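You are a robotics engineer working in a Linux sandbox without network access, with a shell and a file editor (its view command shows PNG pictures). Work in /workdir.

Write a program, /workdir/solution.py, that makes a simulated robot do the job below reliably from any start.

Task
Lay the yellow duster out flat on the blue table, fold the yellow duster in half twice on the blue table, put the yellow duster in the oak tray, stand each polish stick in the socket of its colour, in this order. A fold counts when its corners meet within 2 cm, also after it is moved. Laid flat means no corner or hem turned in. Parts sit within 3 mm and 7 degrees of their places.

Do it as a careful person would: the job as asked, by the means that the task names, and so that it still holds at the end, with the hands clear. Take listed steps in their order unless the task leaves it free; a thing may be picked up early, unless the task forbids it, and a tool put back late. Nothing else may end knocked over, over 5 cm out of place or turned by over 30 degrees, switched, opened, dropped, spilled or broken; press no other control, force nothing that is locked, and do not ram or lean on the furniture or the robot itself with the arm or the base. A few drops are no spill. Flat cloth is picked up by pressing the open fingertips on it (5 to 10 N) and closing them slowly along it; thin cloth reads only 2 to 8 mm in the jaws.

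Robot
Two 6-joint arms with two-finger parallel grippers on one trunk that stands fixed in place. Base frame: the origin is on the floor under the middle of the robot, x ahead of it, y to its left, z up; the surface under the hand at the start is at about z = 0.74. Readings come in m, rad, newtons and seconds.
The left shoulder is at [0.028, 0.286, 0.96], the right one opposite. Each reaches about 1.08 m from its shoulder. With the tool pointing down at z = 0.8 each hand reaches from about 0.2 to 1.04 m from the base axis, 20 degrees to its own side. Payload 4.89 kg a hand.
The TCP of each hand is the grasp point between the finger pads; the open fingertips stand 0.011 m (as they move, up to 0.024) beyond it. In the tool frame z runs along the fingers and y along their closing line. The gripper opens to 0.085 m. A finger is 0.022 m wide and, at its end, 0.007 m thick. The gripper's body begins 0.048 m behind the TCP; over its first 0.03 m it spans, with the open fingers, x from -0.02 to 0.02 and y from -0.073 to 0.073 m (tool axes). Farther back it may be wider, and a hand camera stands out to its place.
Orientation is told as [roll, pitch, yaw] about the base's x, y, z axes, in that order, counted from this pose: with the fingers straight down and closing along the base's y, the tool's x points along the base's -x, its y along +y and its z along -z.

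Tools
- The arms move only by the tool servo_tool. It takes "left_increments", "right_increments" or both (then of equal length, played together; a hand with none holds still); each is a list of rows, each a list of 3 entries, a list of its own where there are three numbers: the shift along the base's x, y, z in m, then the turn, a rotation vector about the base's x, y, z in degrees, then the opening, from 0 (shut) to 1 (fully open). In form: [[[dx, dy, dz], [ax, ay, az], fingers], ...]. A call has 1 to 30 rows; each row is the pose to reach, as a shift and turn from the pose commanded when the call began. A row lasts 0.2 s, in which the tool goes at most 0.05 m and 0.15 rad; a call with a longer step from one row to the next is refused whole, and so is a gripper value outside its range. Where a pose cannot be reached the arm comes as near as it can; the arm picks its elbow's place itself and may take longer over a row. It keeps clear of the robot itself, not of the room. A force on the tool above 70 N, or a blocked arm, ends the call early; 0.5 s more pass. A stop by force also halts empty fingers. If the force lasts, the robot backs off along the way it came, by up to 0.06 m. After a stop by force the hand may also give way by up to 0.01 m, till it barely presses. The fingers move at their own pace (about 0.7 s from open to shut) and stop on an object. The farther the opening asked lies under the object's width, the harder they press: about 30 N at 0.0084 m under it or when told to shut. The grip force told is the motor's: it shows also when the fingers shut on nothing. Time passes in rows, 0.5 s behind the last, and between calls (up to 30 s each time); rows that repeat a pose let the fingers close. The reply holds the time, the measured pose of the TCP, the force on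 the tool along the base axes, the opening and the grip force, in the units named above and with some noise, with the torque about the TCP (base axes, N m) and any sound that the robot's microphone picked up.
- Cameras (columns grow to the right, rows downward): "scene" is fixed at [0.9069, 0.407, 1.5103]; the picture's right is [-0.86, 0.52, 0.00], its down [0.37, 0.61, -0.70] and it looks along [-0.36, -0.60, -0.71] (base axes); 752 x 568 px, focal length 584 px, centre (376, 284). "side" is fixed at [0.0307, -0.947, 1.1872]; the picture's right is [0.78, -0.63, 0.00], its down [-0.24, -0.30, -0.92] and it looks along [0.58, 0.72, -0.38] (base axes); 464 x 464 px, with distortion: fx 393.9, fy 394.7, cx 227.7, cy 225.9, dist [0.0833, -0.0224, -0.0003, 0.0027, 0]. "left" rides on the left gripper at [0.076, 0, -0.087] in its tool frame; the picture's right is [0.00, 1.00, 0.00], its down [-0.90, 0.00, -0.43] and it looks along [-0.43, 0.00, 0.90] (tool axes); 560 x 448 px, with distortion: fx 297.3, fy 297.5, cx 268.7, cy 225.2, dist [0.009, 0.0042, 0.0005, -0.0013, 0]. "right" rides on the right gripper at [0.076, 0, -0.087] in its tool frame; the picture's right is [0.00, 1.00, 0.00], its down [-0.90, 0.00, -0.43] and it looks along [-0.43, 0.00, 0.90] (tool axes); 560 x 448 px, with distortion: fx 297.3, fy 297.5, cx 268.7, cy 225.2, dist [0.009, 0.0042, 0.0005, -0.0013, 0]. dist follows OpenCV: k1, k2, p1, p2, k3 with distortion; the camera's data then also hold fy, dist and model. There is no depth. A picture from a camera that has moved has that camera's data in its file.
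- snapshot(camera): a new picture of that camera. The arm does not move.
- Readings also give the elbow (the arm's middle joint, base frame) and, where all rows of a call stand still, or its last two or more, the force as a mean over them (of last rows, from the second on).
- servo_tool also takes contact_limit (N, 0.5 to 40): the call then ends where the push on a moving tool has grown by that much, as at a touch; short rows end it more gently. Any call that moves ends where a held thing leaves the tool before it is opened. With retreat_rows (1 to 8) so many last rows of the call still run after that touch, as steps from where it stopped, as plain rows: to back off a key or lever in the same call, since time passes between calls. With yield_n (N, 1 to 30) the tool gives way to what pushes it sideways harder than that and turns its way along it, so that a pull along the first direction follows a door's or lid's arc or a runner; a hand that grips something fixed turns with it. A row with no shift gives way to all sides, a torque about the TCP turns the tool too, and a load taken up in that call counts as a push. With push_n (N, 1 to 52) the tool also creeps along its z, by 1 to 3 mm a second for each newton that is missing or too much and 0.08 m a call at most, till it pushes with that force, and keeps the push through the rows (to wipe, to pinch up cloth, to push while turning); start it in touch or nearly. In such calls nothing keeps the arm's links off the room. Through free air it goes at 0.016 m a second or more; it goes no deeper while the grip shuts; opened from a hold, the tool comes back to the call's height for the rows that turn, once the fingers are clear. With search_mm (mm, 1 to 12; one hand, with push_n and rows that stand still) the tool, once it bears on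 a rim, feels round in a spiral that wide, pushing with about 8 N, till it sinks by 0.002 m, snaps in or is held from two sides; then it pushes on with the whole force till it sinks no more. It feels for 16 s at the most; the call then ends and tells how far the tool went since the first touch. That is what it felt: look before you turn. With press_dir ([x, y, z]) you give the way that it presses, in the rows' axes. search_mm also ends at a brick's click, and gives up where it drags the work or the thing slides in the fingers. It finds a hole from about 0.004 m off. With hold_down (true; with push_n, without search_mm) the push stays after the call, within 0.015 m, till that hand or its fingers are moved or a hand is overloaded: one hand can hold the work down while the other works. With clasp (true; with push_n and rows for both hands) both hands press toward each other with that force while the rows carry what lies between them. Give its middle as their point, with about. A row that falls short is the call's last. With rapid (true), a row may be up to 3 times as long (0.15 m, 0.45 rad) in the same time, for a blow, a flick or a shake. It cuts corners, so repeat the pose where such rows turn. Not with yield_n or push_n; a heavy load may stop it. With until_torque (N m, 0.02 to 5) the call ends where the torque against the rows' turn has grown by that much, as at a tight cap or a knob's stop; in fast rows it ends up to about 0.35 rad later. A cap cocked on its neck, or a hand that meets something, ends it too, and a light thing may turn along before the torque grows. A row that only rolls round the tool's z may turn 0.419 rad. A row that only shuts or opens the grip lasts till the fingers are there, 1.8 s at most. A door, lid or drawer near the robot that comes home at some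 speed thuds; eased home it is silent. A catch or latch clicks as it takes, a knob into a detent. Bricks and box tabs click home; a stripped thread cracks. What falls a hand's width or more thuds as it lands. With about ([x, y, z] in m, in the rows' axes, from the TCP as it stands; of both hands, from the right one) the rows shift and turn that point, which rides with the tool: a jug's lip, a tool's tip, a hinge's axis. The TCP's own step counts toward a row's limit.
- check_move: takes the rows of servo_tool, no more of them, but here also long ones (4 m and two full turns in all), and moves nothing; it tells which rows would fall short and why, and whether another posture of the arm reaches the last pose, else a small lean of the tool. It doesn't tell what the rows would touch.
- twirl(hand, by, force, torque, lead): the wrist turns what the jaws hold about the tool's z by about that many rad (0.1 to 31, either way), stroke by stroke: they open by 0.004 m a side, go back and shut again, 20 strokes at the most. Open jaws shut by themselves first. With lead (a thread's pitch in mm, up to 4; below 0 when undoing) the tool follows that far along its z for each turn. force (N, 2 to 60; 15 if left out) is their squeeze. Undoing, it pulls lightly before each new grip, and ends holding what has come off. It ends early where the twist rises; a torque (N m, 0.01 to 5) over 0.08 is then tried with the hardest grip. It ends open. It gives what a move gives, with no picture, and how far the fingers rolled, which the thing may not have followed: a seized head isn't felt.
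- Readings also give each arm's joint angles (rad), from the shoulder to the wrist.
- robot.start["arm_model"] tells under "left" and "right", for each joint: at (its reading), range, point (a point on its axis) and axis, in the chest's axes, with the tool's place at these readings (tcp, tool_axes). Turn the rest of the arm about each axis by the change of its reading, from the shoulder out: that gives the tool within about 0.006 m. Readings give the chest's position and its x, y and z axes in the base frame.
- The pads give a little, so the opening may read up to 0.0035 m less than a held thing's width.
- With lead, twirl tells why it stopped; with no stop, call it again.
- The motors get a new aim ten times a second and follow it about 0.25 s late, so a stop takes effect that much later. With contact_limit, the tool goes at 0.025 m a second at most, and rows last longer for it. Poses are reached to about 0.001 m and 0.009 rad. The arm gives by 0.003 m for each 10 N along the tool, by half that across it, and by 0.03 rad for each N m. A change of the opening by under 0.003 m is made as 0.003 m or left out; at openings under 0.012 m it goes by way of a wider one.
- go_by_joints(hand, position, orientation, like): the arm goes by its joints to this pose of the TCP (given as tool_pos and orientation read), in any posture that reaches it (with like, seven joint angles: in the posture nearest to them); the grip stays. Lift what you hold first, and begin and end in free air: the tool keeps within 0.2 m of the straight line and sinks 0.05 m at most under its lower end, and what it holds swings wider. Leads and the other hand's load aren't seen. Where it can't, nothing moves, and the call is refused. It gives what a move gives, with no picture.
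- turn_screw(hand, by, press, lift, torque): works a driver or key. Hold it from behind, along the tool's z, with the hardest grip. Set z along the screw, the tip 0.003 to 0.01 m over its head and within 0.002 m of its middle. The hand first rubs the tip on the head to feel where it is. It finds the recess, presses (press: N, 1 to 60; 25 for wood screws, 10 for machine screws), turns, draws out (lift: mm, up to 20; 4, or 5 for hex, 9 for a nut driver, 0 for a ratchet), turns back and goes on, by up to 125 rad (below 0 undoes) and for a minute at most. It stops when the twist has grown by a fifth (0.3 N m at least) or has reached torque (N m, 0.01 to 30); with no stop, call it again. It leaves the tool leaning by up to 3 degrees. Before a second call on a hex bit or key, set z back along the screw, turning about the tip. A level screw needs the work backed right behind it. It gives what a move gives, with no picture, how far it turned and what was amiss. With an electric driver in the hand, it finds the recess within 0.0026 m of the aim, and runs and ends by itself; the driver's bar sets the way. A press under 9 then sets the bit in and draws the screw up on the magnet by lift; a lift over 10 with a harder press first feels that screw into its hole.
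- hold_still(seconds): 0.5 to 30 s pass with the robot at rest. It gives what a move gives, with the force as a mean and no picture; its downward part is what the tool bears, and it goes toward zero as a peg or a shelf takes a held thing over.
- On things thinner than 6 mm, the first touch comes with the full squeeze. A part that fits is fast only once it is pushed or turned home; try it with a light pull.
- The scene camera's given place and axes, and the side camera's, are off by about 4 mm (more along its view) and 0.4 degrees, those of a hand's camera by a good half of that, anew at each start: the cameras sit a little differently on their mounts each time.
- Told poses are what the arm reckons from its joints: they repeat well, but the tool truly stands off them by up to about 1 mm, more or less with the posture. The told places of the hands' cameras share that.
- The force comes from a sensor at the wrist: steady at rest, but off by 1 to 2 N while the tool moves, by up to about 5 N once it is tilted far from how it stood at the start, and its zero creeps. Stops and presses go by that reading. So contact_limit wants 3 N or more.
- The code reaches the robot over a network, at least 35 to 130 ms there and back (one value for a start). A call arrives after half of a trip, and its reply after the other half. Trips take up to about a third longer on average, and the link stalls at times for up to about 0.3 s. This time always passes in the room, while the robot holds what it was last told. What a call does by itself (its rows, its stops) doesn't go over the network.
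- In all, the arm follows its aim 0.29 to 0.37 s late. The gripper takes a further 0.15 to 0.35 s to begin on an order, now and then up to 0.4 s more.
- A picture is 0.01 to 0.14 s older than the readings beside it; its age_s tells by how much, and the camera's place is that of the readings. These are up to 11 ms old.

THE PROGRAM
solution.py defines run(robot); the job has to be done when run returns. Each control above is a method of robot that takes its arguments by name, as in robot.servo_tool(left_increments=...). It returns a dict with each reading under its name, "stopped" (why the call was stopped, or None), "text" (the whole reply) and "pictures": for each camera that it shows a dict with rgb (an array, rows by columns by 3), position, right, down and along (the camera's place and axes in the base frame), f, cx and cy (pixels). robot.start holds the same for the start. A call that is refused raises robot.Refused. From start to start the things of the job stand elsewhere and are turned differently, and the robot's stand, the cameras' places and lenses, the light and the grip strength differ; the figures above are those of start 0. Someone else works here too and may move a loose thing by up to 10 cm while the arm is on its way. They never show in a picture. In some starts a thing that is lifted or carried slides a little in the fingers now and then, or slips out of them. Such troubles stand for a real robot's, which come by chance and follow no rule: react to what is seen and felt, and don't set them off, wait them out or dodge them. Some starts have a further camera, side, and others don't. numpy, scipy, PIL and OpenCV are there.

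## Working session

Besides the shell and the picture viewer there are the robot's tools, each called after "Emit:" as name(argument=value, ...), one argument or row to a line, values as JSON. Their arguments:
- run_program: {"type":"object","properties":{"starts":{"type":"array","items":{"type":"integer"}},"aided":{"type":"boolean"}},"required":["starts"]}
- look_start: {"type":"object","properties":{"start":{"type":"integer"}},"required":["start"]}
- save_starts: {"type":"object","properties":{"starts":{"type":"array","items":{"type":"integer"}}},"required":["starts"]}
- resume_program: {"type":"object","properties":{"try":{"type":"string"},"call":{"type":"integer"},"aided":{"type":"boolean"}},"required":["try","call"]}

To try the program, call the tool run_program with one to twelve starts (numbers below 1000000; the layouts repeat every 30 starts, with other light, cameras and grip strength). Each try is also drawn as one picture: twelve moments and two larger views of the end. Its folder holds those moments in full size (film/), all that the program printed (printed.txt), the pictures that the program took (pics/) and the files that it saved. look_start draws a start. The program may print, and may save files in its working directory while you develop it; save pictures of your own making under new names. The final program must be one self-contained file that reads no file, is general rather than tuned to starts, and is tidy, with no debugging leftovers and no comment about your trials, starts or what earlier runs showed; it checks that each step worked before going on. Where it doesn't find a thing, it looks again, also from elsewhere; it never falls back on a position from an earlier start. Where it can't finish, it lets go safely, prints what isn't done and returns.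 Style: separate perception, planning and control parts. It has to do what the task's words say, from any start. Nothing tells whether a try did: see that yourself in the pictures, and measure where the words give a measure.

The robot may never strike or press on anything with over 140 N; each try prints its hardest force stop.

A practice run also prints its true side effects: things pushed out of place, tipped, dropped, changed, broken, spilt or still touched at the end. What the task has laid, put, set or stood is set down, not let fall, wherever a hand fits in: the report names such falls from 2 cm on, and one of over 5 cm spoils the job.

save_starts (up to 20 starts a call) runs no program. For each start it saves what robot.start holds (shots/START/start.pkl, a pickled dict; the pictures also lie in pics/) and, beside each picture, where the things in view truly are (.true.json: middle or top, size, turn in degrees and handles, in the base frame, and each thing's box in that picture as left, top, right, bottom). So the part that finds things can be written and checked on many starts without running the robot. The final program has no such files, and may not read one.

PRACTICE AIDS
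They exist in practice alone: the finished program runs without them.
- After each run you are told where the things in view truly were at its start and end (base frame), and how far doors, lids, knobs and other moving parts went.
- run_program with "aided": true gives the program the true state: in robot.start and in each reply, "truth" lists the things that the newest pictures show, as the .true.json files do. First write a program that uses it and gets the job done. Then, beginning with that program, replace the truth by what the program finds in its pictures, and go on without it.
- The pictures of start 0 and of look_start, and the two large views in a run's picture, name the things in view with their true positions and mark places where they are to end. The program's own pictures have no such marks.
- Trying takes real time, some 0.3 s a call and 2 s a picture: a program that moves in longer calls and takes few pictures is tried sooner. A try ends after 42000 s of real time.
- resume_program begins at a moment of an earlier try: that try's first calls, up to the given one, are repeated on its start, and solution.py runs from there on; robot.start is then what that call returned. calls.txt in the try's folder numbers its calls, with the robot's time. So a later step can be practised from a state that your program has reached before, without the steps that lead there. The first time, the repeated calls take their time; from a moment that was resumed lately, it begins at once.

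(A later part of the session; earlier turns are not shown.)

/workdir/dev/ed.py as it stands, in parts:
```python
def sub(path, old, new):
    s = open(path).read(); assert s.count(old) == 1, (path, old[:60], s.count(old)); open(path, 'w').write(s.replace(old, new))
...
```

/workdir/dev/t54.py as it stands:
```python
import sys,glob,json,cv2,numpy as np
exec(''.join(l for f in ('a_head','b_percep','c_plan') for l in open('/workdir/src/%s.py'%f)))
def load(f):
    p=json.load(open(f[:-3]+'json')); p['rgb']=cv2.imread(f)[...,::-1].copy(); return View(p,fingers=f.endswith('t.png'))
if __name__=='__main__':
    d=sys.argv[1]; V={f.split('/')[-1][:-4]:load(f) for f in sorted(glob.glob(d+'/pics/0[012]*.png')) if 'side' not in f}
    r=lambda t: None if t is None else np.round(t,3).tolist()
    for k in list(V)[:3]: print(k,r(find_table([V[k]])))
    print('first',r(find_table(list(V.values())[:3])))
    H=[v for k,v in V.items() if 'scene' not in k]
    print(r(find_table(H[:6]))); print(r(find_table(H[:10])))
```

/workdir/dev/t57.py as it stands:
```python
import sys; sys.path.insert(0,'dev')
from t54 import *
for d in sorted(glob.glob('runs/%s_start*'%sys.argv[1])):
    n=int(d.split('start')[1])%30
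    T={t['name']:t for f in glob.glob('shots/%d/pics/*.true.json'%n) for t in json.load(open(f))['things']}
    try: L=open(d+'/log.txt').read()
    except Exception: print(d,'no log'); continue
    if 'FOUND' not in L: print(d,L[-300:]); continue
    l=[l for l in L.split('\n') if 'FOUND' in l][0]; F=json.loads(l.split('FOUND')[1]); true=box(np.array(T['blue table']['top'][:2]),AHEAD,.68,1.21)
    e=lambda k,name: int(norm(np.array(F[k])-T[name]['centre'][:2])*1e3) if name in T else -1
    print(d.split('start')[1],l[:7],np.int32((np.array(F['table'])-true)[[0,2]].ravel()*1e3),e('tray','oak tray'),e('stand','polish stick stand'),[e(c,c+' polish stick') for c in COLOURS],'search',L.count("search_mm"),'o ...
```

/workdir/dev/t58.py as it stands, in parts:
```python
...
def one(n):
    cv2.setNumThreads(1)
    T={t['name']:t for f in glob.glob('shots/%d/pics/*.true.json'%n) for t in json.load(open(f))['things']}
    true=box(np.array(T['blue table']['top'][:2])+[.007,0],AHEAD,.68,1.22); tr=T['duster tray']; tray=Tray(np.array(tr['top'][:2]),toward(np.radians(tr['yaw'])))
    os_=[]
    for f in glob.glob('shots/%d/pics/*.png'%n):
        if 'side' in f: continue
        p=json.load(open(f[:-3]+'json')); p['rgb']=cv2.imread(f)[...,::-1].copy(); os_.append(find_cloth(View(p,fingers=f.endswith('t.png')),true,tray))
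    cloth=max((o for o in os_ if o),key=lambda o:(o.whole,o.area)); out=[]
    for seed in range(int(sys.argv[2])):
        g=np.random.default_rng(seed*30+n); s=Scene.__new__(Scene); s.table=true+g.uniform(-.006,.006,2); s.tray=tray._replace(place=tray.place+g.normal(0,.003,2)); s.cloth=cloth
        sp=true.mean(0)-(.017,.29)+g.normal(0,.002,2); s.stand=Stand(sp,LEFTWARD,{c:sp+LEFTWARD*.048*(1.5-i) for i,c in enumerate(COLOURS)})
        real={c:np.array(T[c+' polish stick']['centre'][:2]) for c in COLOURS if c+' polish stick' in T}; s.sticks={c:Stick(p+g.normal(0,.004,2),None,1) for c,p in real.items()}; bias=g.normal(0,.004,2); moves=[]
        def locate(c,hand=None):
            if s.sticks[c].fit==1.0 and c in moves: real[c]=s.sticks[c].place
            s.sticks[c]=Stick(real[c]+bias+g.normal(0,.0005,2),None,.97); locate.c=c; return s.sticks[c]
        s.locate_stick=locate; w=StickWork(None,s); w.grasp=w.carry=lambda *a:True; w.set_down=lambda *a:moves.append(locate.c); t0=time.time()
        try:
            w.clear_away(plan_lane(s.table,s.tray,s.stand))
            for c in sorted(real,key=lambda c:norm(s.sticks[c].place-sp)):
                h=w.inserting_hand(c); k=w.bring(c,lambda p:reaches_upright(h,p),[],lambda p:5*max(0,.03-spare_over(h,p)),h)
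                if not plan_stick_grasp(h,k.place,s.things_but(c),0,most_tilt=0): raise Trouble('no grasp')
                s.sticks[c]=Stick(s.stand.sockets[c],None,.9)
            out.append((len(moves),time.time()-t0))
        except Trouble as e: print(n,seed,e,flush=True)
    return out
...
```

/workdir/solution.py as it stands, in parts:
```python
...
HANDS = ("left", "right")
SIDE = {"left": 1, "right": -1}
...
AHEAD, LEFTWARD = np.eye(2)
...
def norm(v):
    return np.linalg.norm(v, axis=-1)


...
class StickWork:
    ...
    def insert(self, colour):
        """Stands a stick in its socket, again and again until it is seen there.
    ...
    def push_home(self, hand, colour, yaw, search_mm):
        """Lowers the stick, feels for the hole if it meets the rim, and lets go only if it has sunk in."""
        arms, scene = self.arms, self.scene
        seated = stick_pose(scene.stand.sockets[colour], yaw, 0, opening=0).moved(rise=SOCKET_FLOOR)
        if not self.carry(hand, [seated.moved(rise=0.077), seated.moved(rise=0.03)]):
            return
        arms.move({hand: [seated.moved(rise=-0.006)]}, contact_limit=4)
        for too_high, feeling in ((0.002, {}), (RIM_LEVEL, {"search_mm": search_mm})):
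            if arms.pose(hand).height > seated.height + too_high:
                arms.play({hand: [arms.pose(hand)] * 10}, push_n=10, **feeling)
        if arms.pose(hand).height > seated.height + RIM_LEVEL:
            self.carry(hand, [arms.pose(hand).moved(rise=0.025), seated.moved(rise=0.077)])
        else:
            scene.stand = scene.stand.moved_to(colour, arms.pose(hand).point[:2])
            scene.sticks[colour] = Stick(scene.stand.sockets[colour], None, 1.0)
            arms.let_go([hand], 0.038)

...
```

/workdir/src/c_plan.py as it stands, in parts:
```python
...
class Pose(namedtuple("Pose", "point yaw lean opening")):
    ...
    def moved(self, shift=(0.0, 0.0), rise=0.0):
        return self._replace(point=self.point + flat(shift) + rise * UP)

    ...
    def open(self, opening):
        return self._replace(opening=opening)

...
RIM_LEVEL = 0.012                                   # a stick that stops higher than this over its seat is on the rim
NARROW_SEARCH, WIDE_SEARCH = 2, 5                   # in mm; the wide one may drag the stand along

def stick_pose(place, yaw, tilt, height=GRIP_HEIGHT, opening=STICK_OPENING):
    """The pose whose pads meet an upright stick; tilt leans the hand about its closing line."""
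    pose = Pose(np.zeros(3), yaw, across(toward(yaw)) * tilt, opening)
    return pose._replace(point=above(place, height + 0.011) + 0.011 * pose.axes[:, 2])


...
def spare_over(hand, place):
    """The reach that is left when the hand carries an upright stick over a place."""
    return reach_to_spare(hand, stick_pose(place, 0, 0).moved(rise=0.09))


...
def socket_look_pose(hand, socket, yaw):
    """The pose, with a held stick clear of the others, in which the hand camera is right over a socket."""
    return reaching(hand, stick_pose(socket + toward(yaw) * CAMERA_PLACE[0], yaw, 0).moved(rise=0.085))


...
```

Emit:
run_program(
  starts=[530,603,604,605,606,607,608,609,610,611,612,613],
  aided=true,
)

```text
start 530: the program ran to its end; ended at 257 s after 163 calls; force stops 0; side effects: none; picture: runs/103_start530/film.png
truly, at the start (base frame, m): yellow duster middle [0.422, 0.202, 0.758], its own corners [[0.493, 0.262, 0.746], [0.456, 0.099, 0.741], [0.38, 0.213, 0.79], [0.399, 0.28, 0.741]], 34% lying open; blue table top [0.648, -0.105, 0.74], turned -90.0 degrees; duster tray top [0.455, -0.336, 0.745], turned -82.0 degrees; red polish stick middle [0.629, 0.119, 0.77], turned 38.0 degrees; white polish stick middle [0.738, 0.212, 0.77], turned -51.0 degrees; green polish stick middle [0.77, 0.059, 0.77], turned 168.0 degrees; blue polish stick middle [0.673, 0.033, 0.77], turned 98.0 degrees; polish stick stand middle [0.638, -0.395, 0.754], turned -90.0 degrees; oak tray middle [0.455, -0.336, 0.754], turned -82.0 degrees
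truly, at the end (base frame, m): yellow duster middle [0.422, 0.202, 0.758], its own corners [[0.493, 0.262, 0.746], [0.456, 0.099, 0.741], [0.38, 0.213, 0.79], [0.399, 0.28, 0.741]], 34% lying open; blue table top [0.648, -0.105, 0.74], turned -90.0 degrees; duster tray top [0.455, -0.336, 0.745], turned -82.0 degrees; red polish stick middle [0.638, -0.323, 0.778], turned 35.0 degrees; white polish stick middle [0.638, -0.371, 0.778], turned -55.0 degrees; green polish stick middle [0.638, -0.418, 0.778], turned 168.0 degrees; blue polish stick middle [0.638, -0.466, 0.778], turned 98.0 degrees; oak tray middle [0.455, -0.336, 0.754], turned -82.0 degrees; polish stick stand middle [0.638, -0.395, 0.754], turned -90.0 degrees

start 603: the program ran to its end; ended at 269 s after 167 calls; force stops 0; side effects: none; picture: runs/103_start603/film.png
truly, at the start (base frame, m): yellow duster middle [0.432, 0.181, 0.759], its own corners [[0.487, 0.233, 0.741], [0.461, 0.085, 0.741], [0.419, 0.15, 0.766], [0.421, 0.258, 0.751]], 30% lying open; blue table top [0.648, -0.055, 0.74], turned -90.0 degrees; duster tray top [0.452, -0.393, 0.745], turned -81.0 degrees; red polish stick middle [0.74, 0.219, 0.77], turned -138.0 degrees; white polish stick middle [0.717, 0.046, 0.77], turned 5.0 degrees; green polish stick middle [0.536, 0.004, 0.77], turned 135.0 degrees; blue polish stick middle [0.681, 0.404, 0.77], turned 15.0 degrees; polish stick stand middle [0.638, -0.345, 0.754], turned -90.0 degrees; oak tray middle [0.452, -0.393, 0.754], turned -81.0 degrees
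truly, at the end (base frame, m): yellow duster middle [0.431, 0.187, 0.758], its own corners [[0.494, 0.243, 0.743], [0.461, 0.085, 0.741], [0.415, 0.153, 0.769], [0.419, 0.26, 0.749]], 32% lying open; blue table top [0.648, -0.055, 0.74], turned -90.0 degrees; duster tray top [0.452, -0.393, 0.745], turned -81.0 degrees; red polish stick middle [0.639, -0.274, 0.778], turned -139.0 degrees; white polish stick middle [0.638, -0.321, 0.778], turned 6.0 degrees; green polish stick middle [0.639, -0.37, 0.778], turned 135.0 degrees; blue polish stick middle [0.639, -0.417, 0.778], turned 14.0 degrees; oak tray middle [0.452, -0.393, 0.754], turned -81.0 degrees; polish stick stand middle [0.638, -0.345, 0.754], turned -90.0 degrees

start 604: the program ran to its end; ended at 255 s after 167 calls; force stops 0; side effects: none; picture: runs/103_start604/film.png
truly, at the start (base frame, m): yellow duster middle [0.487, 0.126, 0.759], its own corners [[0.518, 0.197, 0.741], [0.55, 0.06, 0.741], [0.439, 0.122, 0.789], [0.442, 0.207, 0.741]], 31% lying open; blue table top [0.698, -0.155, 0.74], turned -90.0 degrees; duster tray top [0.5, -0.491, 0.745], turned -81.0 degrees; red polish stick middle [0.719, -0.041, 0.77], turned -43.0 degrees; white polish stick middle [0.745, 0.276, 0.77], turned -23.0 degrees; green polish stick middle [0.696, 0.097, 0.77], turned -79.0 degrees; blue polish stick middle [0.638, 0.259, 0.77], turned 176.0 degrees; polish stick stand middle [0.688, -0.445, 0.754], turned -90.0 degrees; oak tray middle [0.5, -0.491, 0.754], turned -81.0 degrees
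truly, at the end (base frame, m): yellow duster middle [0.487, 0.126, 0.759], its own corners [[0.518, 0.197, 0.741], [0.55, 0.06, 0.741], [0.439, 0.122, 0.789], [0.442, 0.207, 0.741]], 31% lying open; blue table top [0.698, -0.155, 0.74], turned -90.0 degrees; duster tray top [0.5, -0.491, 0.745], turned -81.0 degrees; red polish stick middle [0.689, -0.373, 0.778], turned -43.0 degrees; white polish stick middle [0.688, -0.42, 0.778], turned -22.0 degrees; green polish stick middle [0.688, -0.469, 0.778], turned -79.0 degrees; blue polish stick middle [0.688, -0.516, 0.778], turned 174.0 degrees; oak tray middle [0.5, -0.491, 0.754], turned -81.0 degrees; polish stick stand middle [0.688, -0.445, 0.754], turned -90.0 degrees

start 605: the program ran to its end; ended at 365 s after 228 calls; force stops 0; side effects: none; picture: runs/103_start605/film.png
truly, at the start (base frame, m): yellow duster middle [0.537, 0.13, 0.758], its own corners [[0.579, 0.188, 0.741], [0.606, 0.058, 0.741], [0.482, 0.131, 0.776], [0.515, 0.191, 0.741]], 34% lying open; blue table top [0.748, -0.155, 0.74], turned -90.0 degrees; duster tray top [0.555, -0.433, 0.745], turned -83.0 degrees; red polish stick middle [0.665, -0.054, 0.77], turned -151.0 degrees; white polish stick middle [0.772, 0.211, 0.77], turned 158.0 degrees; green polish stick middle [0.854, 0.129, 0.77], turned -165.0 degrees; blue polish stick middle [0.743, 0.005, 0.77], turned -5.0 degrees; oak tray middle [0.555, -0.433, 0.754], turned -83.0 degrees; polish stick stand middle [0.738, -0.445, 0.754], turned -90.0 degrees
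truly, at the end (base frame, m): yellow duster middle [0.537, 0.13, 0.758], its own corners [[0.579, 0.188, 0.741], [0.606, 0.058, 0.741], [0.482, 0.131, 0.776], [0.515, 0.191, 0.741]], 34% lying open; blue table top [0.748, -0.155, 0.74], turned -90.0 degrees; duster tray top [0.555, -0.433, 0.745], turned -83.0 degrees; red polish stick middle [0.738, -0.374, 0.778], turned -147.0 degrees; white polish stick middle [0.739, -0.432, 0.789], turned -164.0 degrees; green polish stick middle [0.739, -0.469, 0.778], turned -166.0 degrees; blue polish stick middle [0.739, -0.516, 0.778], turned -9.0 degrees; lantern plinth middle [0.668, -0.94, 0.808], turned -90.0 degrees; oak tray middle [0.555, -0.433, 0.754], turned -83.0 degrees
A stick slipped out of the fingers; it is looked for and taken again.

start 606: the program ran to its end; ended at 260 s after 158 calls; force stops 0; side effects: none; picture: runs/103_start606/film.png
truly, at the start (base frame, m): yellow duster middle [0.568, 0.044, 0.756], its own corners [[0.621, 0.098, 0.741], [0.632, -0.036, 0.741], [0.514, 0.046, 0.778], [0.523, 0.112, 0.741]], 36% lying open; blue table top [0.748, -0.255, 0.74], turned -90.0 degrees; duster tray top [0.546, -0.588, 0.745], turned -83.0 degrees; red polish stick middle [0.815, 0.075, 0.77], turned 67.0 degrees; white polish stick middle [0.733, -0.109, 0.77], turned 145.0 degrees; green polish stick middle [0.815, 0.162, 0.77], turned -101.0 degrees; blue polish stick middle [0.854, -0.148, 0.77], turned -138.0 degrees; polish stick stand middle [0.738, -0.545, 0.754], turned -90.0 degrees; oak tray middle [0.546, -0.588, 0.754], turned -83.0 degrees
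truly, at the end (base frame, m): yellow duster middle [0.568, 0.044, 0.756], its own corners [[0.621, 0.098, 0.741], [0.632, -0.036, 0.741], [0.514, 0.046, 0.778], [0.523, 0.112, 0.741]], 36% lying open; blue table top [0.748, -0.255, 0.74], turned -90.0 degrees; duster tray top [0.546, -0.588, 0.745], turned -83.0 degrees; red polish stick middle [0.738, -0.473, 0.778], turned 67.0 degrees; white polish stick middle [0.738, -0.52, 0.778], turned 145.0 degrees; green polish stick middle [0.738, -0.569, 0.778], turned -99.0 degrees; blue polish stick middle [0.738, -0.616, 0.778], turned -139.0 degrees; oak tray middle [0.546, -0.588, 0.754], turned -83.0 degrees

start 607: the program ran to its end; ended at 244 s after 154 calls; force stops 0; side effects: none; picture: runs/103_start607/film.png
truly, at the start (base frame, m): yellow duster middle [0.457, -0.038, 0.758], its own corners [[0.504, 0.024, 0.741], [0.554, -0.11, 0.741], [0.399, -0.036, 0.769], [0.425, 0.025, 0.741]], 37% lying open; blue table top [0.698, -0.255, 0.74], turned -90.0 degrees; duster tray top [0.494, -0.584, 0.745], turned -91.0 degrees; red polish stick middle [0.799, 0.127, 0.77], turned -10.0 degrees; white polish stick middle [0.709, 0.073, 0.77], turned 19.0 degrees; green polish stick middle [0.603, -0.162, 0.77], turned -111.0 degrees; blue polish stick middle [0.788, -0.123, 0.77], turned -132.0 degrees; polish stick stand middle [0.688, -0.545, 0.754], turned -90.0 degrees; oak tray middle [0.494, -0.584, 0.754], turned -91.0 degrees
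truly, at the end (base frame, m): yellow duster middle [0.457, -0.038, 0.758], its own corners [[0.504, 0.024, 0.741], [0.554, -0.11, 0.741], [0.399, -0.036, 0.769], [0.425, 0.025, 0.741]], 37% lying open; blue table top [0.698, -0.255, 0.74], turned -90.0 degrees; duster tray top [0.494, -0.584, 0.745], turned -91.0 degrees; red polish stick middle [0.689, -0.473, 0.778], turned -11.0 degrees; white polish stick middle [0.688, -0.521, 0.778], turned 19.0 degrees; green polish stick middle [0.688, -0.569, 0.778], turned -111.0 degrees; blue polish stick middle [0.688, -0.617, 0.778], turned -128.0 degrees; oak tray middle [0.494, -0.584, 0.754], turned -91.0 degrees; polish stick stand middle [0.688, -0.545, 0.754], turned -90.0 degrees

start 608: the program ran to its end; ended at 315 s after 183 calls; force stops 0; side effects: none; picture: runs/103_start608/film.png
truly, at the start (base frame, m): yellow duster middle [0.553, 0.042, 0.758], its own corners [[0.574, 0.115, 0.741], [0.627, -0.013, 0.741], [0.491, 0.038, 0.755], [0.489, 0.105, 0.741]], 33% lying open; blue table top [0.698, -0.205, 0.74], turned -90.0 degrees; duster tray top [0.5, -0.458, 0.745], turned -93.0 degrees; red polish stick middle [0.786, 0.289, 0.77], turned -77.0 degrees; white polish stick middle [0.661, 0.022, 0.77], turned -160.0 degrees; green polish stick middle [0.81, 0.171, 0.77], turned -92.0 degrees; blue polish stick middle [0.704, 0.213, 0.77], turned 83.0 degrees; polish stick stand middle [0.688, -0.495, 0.754], turned -90.0 degrees; oak tray middle [0.5, -0.458, 0.754], turned -93.0 degrees
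truly, at the end (base frame, m): yellow duster middle [0.553, 0.042, 0.758], its own corners [[0.574, 0.115, 0.741], [0.627, -0.013, 0.741], [0.491, 0.038, 0.755], [0.489, 0.105, 0.741]], 33% lying open; blue table top [0.698, -0.205, 0.74], turned -90.0 degrees; duster tray top [0.5, -0.458, 0.745], turned -93.0 degrees; red polish stick middle [0.688, -0.424, 0.778], turned -78.0 degrees; white polish stick middle [0.688, -0.471, 0.778], turned -166.0 degrees; green polish stick middle [0.688, -0.519, 0.778], turned -91.0 degrees; blue polish stick middle [0.688, -0.568, 0.778], turned 79.0 degrees; oak tray middle [0.5, -0.458, 0.754], turned -93.0 degrees; polish stick stand middle [0.688, -0.495, 0.754], turned -90.0 degrees
A stick slipped out of the fingers; it is looked for and taken again.

start 609: the program ran to its end; ended at 304 s after 182 calls; force stops 0; side effects: none; picture: runs/103_start609/film.png
truly, at the start (base frame, m): yellow duster middle [0.514, 0.476, 0.758], its own corners [[0.535, 0.554, 0.754], [0.572, 0.415, 0.741], [0.406, 0.351, 0.741], [0.457, 0.566, 0.741]], 41% lying open; blue table top [0.698, 0.195, 0.74], turned -90.0 degrees; duster tray top [0.509, -0.141, 0.745], turned -100.0 degrees; red polish stick middle [0.852, 0.6, 0.77], turned 2.0 degrees; white polish stick middle [0.744, 0.233, 0.77], turned -39.0 degrees; green polish stick middle [0.81, 0.36, 0.77], turned -38.0 degrees; blue polish stick middle [0.791, 0.466, 0.77], turned -89.0 degrees; oak tray middle [0.509, -0.141, 0.754], turned -100.0 degrees; polish stick stand middle [0.688, -0.095, 0.754], turned -90.0 degrees
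truly, at the end (base frame, m): yellow duster middle [0.514, 0.476, 0.758], its own corners [[0.535, 0.554, 0.754], [0.572, 0.415, 0.741], [0.406, 0.351, 0.741], [0.457, 0.566, 0.741]], 41% lying open; blue table top [0.698, 0.195, 0.74], turned -90.0 degrees; duster tray top [0.509, -0.141, 0.745], turned -100.0 degrees; red polish stick middle [0.689, -0.023, 0.778], turned 12.0 degrees; white polish stick middle [0.688, -0.07, 0.778], turned -36.0 degrees; green polish stick middle [0.688, -0.119, 0.778], turned -35.0 degrees; blue polish stick middle [0.689, -0.167, 0.778], turned -85.0 degrees; lantern plinth middle [0.618, -0.59, 0.808], turned -90.0 degrees
A stick slipped out of the fingers; it is looked for and taken again.

start 610: the program ran to its end; ended at 347 s after 189 calls; force stops 0; side effects: none; picture: runs/103_start610/film.png
truly, at the start (base frame, m): yellow duster middle [0.633, 0.203, 0.764], its own corners [[0.65, 0.272, 0.741], [0.691, 0.135, 0.741], [0.575, 0.206, 0.778], [0.588, 0.288, 0.744]], 26% lying open; blue table top [0.848, -0.055, 0.74], turned -90.0 degrees; duster tray top [0.653, -0.296, 0.745], turned -81.0 degrees; red polish stick middle [0.805, 0.351, 0.77], turned -160.0 degrees; white polish stick middle [1.008, 0.147, 0.77], turned 67.0 degrees; green polish stick middle [0.831, 0.082, 0.77], turned 168.0 degrees; blue polish stick middle [0.842, 0.143, 0.77], turned -59.0 degrees; oak tray middle [0.653, -0.296, 0.754], turned -81.0 degrees; polish stick stand middle [0.838, -0.345, 0.754], turned -90.0 degrees
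truly, at the end (base frame, m): yellow duster middle [0.633, 0.203, 0.764], its own corners [[0.65, 0.272, 0.741], [0.691, 0.135, 0.741], [0.575, 0.206, 0.778], [0.588, 0.288, 0.744]], 26% lying open; blue table top [0.848, -0.055, 0.74], turned -90.0 degrees; duster tray top [0.653, -0.296, 0.745], turned -81.0 degrees; red polish stick middle [0.838, -0.274, 0.778], turned -164.0 degrees; white polish stick middle [0.838, -0.321, 0.778], turned 72.0 degrees; green polish stick middle [0.838, -0.369, 0.778], turned 169.0 degrees; blue polish stick middle [0.839, -0.417, 0.778], turned -57.0 degrees

start 611: the program ran to its end; ended at 328 s after 196 calls; force stops 0; side effects: none; picture: runs/103_start611/film.png
truly, at the start (base frame, m): yellow duster middle [0.544, 0.212, 0.758], its own corners [[0.595, 0.286, 0.741], [0.6, 0.121, 0.741], [0.495, 0.213, 0.758], [0.495, 0.284, 0.741]], 33% lying open; blue table top [0.748, -0.105, 0.74], turned -90.0 degrees; duster tray top [0.555, -0.443, 0.745], turned -73.0 degrees; red polish stick middle [0.86, 0.02, 0.77], turned 94.0 degrees; white polish stick middle [0.809, 0.068, 0.77], turned -47.0 degrees; green polish stick middle [0.734, 0.153, 0.77], turned 41.0 degrees; blue polish stick middle [0.891, 0.157, 0.77], turned 19.0 degrees; oak tray middle [0.555, -0.443, 0.754], turned -73.0 degrees; polish stick stand middle [0.738, -0.395, 0.754], turned -90.0 degrees
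truly, at the end (base frame, m): yellow duster middle [0.544, 0.212, 0.758], its own corners [[0.595, 0.286, 0.741], [0.6, 0.121, 0.741], [0.495, 0.213, 0.758], [0.495, 0.284, 0.741]], 33% lying open; blue table top [0.748, -0.105, 0.74], turned -90.0 degrees; duster tray top [0.555, -0.443, 0.745], turned -73.0 degrees; red polish stick middle [0.738, -0.323, 0.778], turned 94.0 degrees; white polish stick middle [0.738, -0.372, 0.778], turned -52.0 degrees; green polish stick middle [0.738, -0.42, 0.778], turned 35.0 degrees; blue polish stick middle [0.738, -0.468, 0.778], turned 16.0 degrees; oak tray middle [0.555, -0.443, 0.754], turned -73.0 degrees

start 612: the program ran to its end; ended at 326 s after 194 calls; force stops 0; side effects: none; picture: runs/103_start612/film.png
truly, at the start (base frame, m): yellow duster middle [0.472, 0.135, 0.758], its own corners [[0.522, 0.191, 0.741], [0.537, 0.054, 0.741], [0.408, 0.136, 0.772], [0.431, 0.213, 0.741]], 36% lying open; blue table top [0.698, -0.155, 0.74], turned -90.0 degrees; duster tray top [0.523, -0.447, 0.745], turned -97.0 degrees; red polish stick middle [0.822, 0.18, 0.77], turned 157.0 degrees; white polish stick middle [0.72, 0.099, 0.77], turned 89.0 degrees; green polish stick middle [0.619, 0.252, 0.77], turned -54.0 degrees; blue polish stick middle [0.764, 0.2, 0.77], turned -19.0 degrees; oak tray middle [0.523, -0.447, 0.754], turned -97.0 degrees; polish stick stand middle [0.688, -0.445, 0.754], turned -90.0 degrees
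truly, at the end (base frame, m): yellow duster middle [0.472, 0.135, 0.758], its own corners [[0.522, 0.191, 0.741], [0.537, 0.054, 0.741], [0.408, 0.136, 0.772], [0.431, 0.213, 0.741]], 36% lying open; blue table top [0.698, -0.155, 0.74], turned -90.0 degrees; duster tray top [0.523, -0.447, 0.745], turned -97.0 degrees; red polish stick middle [0.689, -0.374, 0.778], turned 149.0 degrees; white polish stick middle [0.689, -0.422, 0.778], turned 83.0 degrees; green polish stick middle [0.688, -0.47, 0.778], turned -55.0 degrees; blue polish stick middle [0.689, -0.518, 0.778], turned -15.0 degrees; oak tray middle [0.523, -0.447, 0.754], turned -97.0 degrees; polish stick stand middle [0.688, -0.445, 0.754], turned -90.0 degrees
truly, parts that move: door lever turns from 0 (shut) to 40 (open) degrees: -0 at the start, -0 to -0 on the way, -0 at the end

start 613: the program ran to its end; ended at 286 s after 178 calls; force stops 0; side effects: none; picture: runs/103_start613/film.png
truly, at the start (base frame, m): yellow duster middle [0.597, 0.033, 0.758], its own corners [[0.653, 0.084, 0.741], [0.634, -0.061, 0.741], [0.556, 0.036, 0.781], [0.587, 0.124, 0.744]], 34% lying open; blue table top [0.748, -0.255, 0.74], turned -90.0 degrees; duster tray top [0.567, -0.542, 0.745], turned -96.0 degrees; red polish stick middle [0.838, 0.003, 0.77], turned -131.0 degrees; white polish stick middle [0.79, 0.078, 0.77], turned -132.0 degrees; green polish stick middle [0.689, 0.074, 0.77], turned 126.0 degrees; blue polish stick middle [0.671, 0.158, 0.77], turned -138.0 degrees; oak tray middle [0.567, -0.542, 0.754], turned -96.0 degrees; polish stick stand middle [0.738, -0.545, 0.754], turned -90.0 degrees
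truly, at the end (base frame, m): yellow duster middle [0.597, 0.033, 0.758], its own corners [[0.653, 0.084, 0.741], [0.634, -0.061, 0.741], [0.556, 0.036, 0.781], [0.587, 0.124, 0.744]], 34% lying open; blue table top [0.748, -0.255, 0.74], turned -90.0 degrees; duster tray top [0.567, -0.542, 0.745], turned -96.0 degrees; red polish stick middle [0.738, -0.473, 0.778], turned -130.0 degrees; white polish stick middle [0.738, -0.52, 0.778], turned -131.0 degrees; green polish stick middle [0.739, -0.569, 0.778], turned 125.0 degrees; blue polish stick middle [0.738, -0.618, 0.778], turned -139.0 degrees; oak tray middle [0.567, -0.542, 0.754], turned -96.0 degrees
```

```bash
cd /workdir; cp solution_v17.py solution.py; python3 dev/t57.py 103
```

```text
530 [ 36.9| [ 7 -5  7  0] 1 1 [4, 7, 2, 4] search 0 ok
603 [ 38.4| [  7 -10   7  10] 5 4 [5, 6, 6, 3] search 0 ok
604 [ 51.8| [  7 -15  12  10] 2 3 [1, 2, 2, 4] search 0 ok
605 [ 54.9| [  7 -10  12  10] 3 3 [2, 3, 3, 2] search 0 eek(colour + " socket", lambda view: find_socket(view, colour, self.table),
                       self.stand.sockets[colour], 0.25, hand)
  File "solution.py", line 1573, in seek
    raise Trouble(f"the {name} was not found")
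<run_path>.Trouble: the white socket was not found

[364.4| 293|228] END

606 [ 38.5| [ 7 -5  6  5] 2 1 [2, 2, 3, 2] search 1 ok
607 [ 43.0| [ 7 -5  6  5] 3 1 [2, 3, 4, 3] search 0 ok
608 [ 41.6| [  7 -10   6   9] 2 3 [1, 1, 4, 1] search 0 ok
609 [ 42.5| [  2 -10   2  10] 4 2 [4, 4, 5, 3] search 0 ok
610 [ 40.8| [ 12 -10  12   0] 1 -1 [2, 1, 2, 4] search 0 ok
611 [ 53.8| [ 7 -5  6  5] 1 2 [1, 1, 2, 1] search 0 ok
612 [ 53.1| [ 7 -5  6  0] 3 1 [4, 5, 5, 4] search 1 ok
613 [ 54.9| [  7 -10  12  10] 2 1 [2, 1, 2, 4] search 0 ok
```

```bash
cd /workdir; sed -n '1,/Traceback/p' runs/103_start605/log.txt | tail -9 | cut -c1-190; sed -n '/^def carrying_height/,$p' src/c_plan.py; ls runs/103_start605/p*.png | tail -32 | head -14 | xargs -n1 basename | tr '\n' ' '
python3 - <<'E'
import glob,cv2,json,numpy as np
fs=sorted(glob.glob('runs/103_start605/p*.png')); ims=[]
for f in fs[-24:-18]:
    t=[t for t in json.load(open(f[:-3]+'json'))['truth'] if t['name']=='white polish stick']; print(f[-14:],t and (t[0]['centre'],t[0].get('tilt')))
    im=cv2.resize(cv2.imread(f),(420,336)); cv2.putText(im,f.split('/')[-1],(2,14),0,.5,(255,255,255),1); ims.append(im)
cv2.imwrite('v/b.jpg',np.vstack([np.hstack(ims[i:i+3]) for i in range(0,len(ims),3)]))
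E
```

```text
[261.5| 213|167] stick white [[0.563, 0.316], None, 0.982] [[0.563, 0.314, 0.77], 0]
[261.5| 214|167] shift white left [[0.563, 0.316, 0.773], 0.0, [0.0, -0.0], 0.046] [0.56, 0.275] 0.006
[272.8| 221|171] grasp left 0.026 35.9
[275.7| 223|173] set down [0.62, 0.0, -0.4]
[283.3| 229|177] stick white [[0.561, 0.276], None, 0.974] [[0.56, 0.274, 0.77], 0]
[294.0| 235|181] grasp right 0.026 35.9
[301.0| 243|184] seen white [-0.041, 0.68] 0.984
[305.4| 248|187] touch [-0.206, 2.554, 1.1] [[0.738, -0.4, 0.8], 160]
[364.4| 293|228] Traceback (most recent call last):
def carrying_height(start, end, things, sticks):
    """How far a stick is raised on its way: no more than it takes to clear what is near."""
    return 0.09 if passes(start, end, sticks) else 0.046 if passes(start, end, things) else 0.006


def socket_look_pose(hand, socket, yaw):
    """The pose, with a held stick clear of the others, in which the hand camera is right over a socket."""
    return reaching(hand, stick_pose(socket + toward(yaw) * CAMERA_PLACE[0], yaw, 0).moved(rise=0.085))


def way_to_socket(pose, socket, yaw, things):
    """Just off the table toward the socket for as far as nothing is near, and then up."""
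    start = pose.point[:2]
    shares = [share for share in np.linspace(0, 1, 30)
              if not passes(start, start + (socket - start) * share, things)]
    last = pose.moved((socket - start) * max(shares, default=0))._replace(yaw=yaw if shares else pose.yaw)
    return [pose.moved(rise=0.006), last.moved(rise=0.006), last.moved(rise=0.085)]


def plan_righting(stick, things):
    """Hand, grasp pose and tilt after a quarter turn for a lying stick, the roomiest first.

    The hand leans by 30 degrees toward the end that will be on top, and by 60 degrees the other way once it stands.
    """
    options = []
    for hand, end, whole_turns in product(HANDS, (1, -1), (0, 1, -1)):
        top = stick.axis * end
        yaw = heading(-top) + 2 * np.pi * whole_turns
        pose = stick_pose(stick.place + top * 0.012, yaw, -np.pi / 6, height=0.006)
        if min(reach_to_spare(hand, pose), reach_to_spare(hand, pose.moved(rise=0.1))) > 0:
            options.append((min(room_for_fingers(pose, things), 0.02) - 0.002 * abs(yaw), hand, pose))
    return [(hand, pose, np.pi / 3) for _, hand, pose in sorted(options, key=lambda option: -option[0])]

p048_right.png p049_left.png p050_right.png p051_right.png p052_right.png p053_right.png p054_right.png p055_right.png p056_right.png p057_right.png p058_right.png p059_right.png p060_right.png p061_scene.png p056_right.png ([0.563, 0.314, 0.77], 0)
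p057_right.png ([0.56, 0.274, 0.77], 0)
p058_right.png ([0.738, -0.348, 0.832], 0)
p059_right.png ([0.738, -0.4, 0.8], 160)
p060_right.png ([0.739, -0.432, 0.789], 151)
p061_scene.png ([0.739, -0.432, 0.789], 151)
```

View /workdir/v/b.jpg

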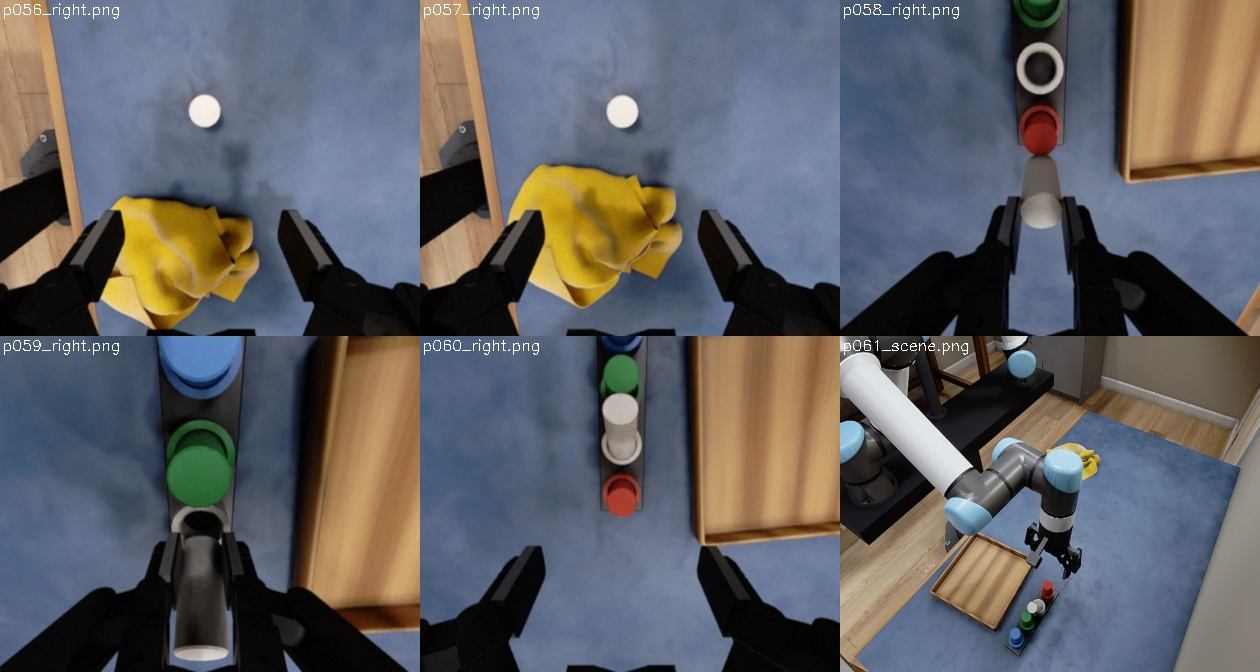

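```bash
cd /workdir; cp -r src src_v17; grep -n "def stick_pose" -A5 src/c_plan.py; grep -n "RIM_LEVEL = " -B3 src/c_plan.py; python3 - <<'E'
import sys; sys.path.insert(0,'dev')
from ed import *
sub(C,'NARROW_SEARCH, WIDE_SEARCH = 2, 5 ','OVER_STAND = 0.098                                  # clears the seated sticks even with one that has slid down\nNARROW_SEARCH, WIDE_SEARCH = 2, 5 ')
sub(C,'stick_pose(place, 0, 0).moved(rise=0.09))','stick_pose(place, 0, 0).moved(rise=OVER_STAND))')
sub(C,'yaw, 0).moved(rise=0.085))','yaw, 0).moved(rise=OVER_STAND))')
sub(C,'last.moved(rise=0.085)]','last.moved(rise=OVER_STAND)]')
sub(J,'[seated.moved(rise=0.077), seated.moved(rise=0.03)]','[seated.moved(rise=OVER_STAND), seated.moved(rise=0.05)]')
sub(J,'seated.moved(rise=0.077)])','seated.moved(rise=OVER_STAND)])')
from t54 import *
w=[]
for n in range(30):
    T={t['name']:t for f in glob.glob('shots/%d/pics/*.true.json'%n) for t in json.load(open(f))['things']}
    sp=np.array(T['blue table']['top'][:2])-(.01,.29)
    for i in range(4):
        p=sp+LEFTWARD*.048*(1.5-i); h=max(HANDS,key=lambda h:spare_over(h,p)); yaw=-SIDE[h]*np.pi/2
        w.append((round(spare_over(h,p),3),round(float(norm(socket_look_pose(h,p,yaw).lean)),2),n,i))
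print(sorted(w)[:5])
S=[]
for d in glob.glob('runs/10[23]_*')+glob.glob('runs/09[01]_*')+glob.glob('runs/082_*')+glob.glob('runs/074_*'):
    for f in glob.glob(d+'/p*t.json'):
        for t in json.load(open(f))['truth'] or []:
            if 'polish stick' in t['name'] and 'stand' not in t['name'] and t['centre'][2]>.815: S.append(int(round((.855-t['centre'][2])*1e3)))
print(len(S),sorted(s for s in S if s>2))
E
awk 'length>120 && !/#dbg/' src/[a-e]*.py; python3 dev/build.py final; cp solution.py solution_v18.py; python3 dev/build.py dev
```

```text
554:def stick_pose(place, yaw, tilt, height=GRIP_HEIGHT, opening=STICK_OPENING):
555-    """The pose whose pads meet an upright stick; tilt leans the hand about its closing line."""
556-    pose = Pose(np.zeros(3), yaw, across(toward(yaw)) * tilt, opening)
557-    return pose._replace(point=above(place, height + 0.011) + 0.011 * pose.axes[:, 2])
558-
559-
547-# The sticks
548-
549-GRIP_HEIGHT, STICK_OPENING = 0.033, 0.046
550:RIM_LEVEL = 0.012                                   # a stick that stops higher than this over its seat is on the rim
[(np.float64(0.011), 0.12, 2, 3), (np.float64(0.017), 0.09, 2, 2), (np.float64(0.037), 0.0, 2, 1), (np.float64(0.055), 0.0, 2, 0), (np.float64(0.083), 0.0, 16, 3)]
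239 [3, 3, 3, 3, 4, 4, 4, 4, 5, 5, 5, 6, 8, 23]
2062 lines
2156 lines
```

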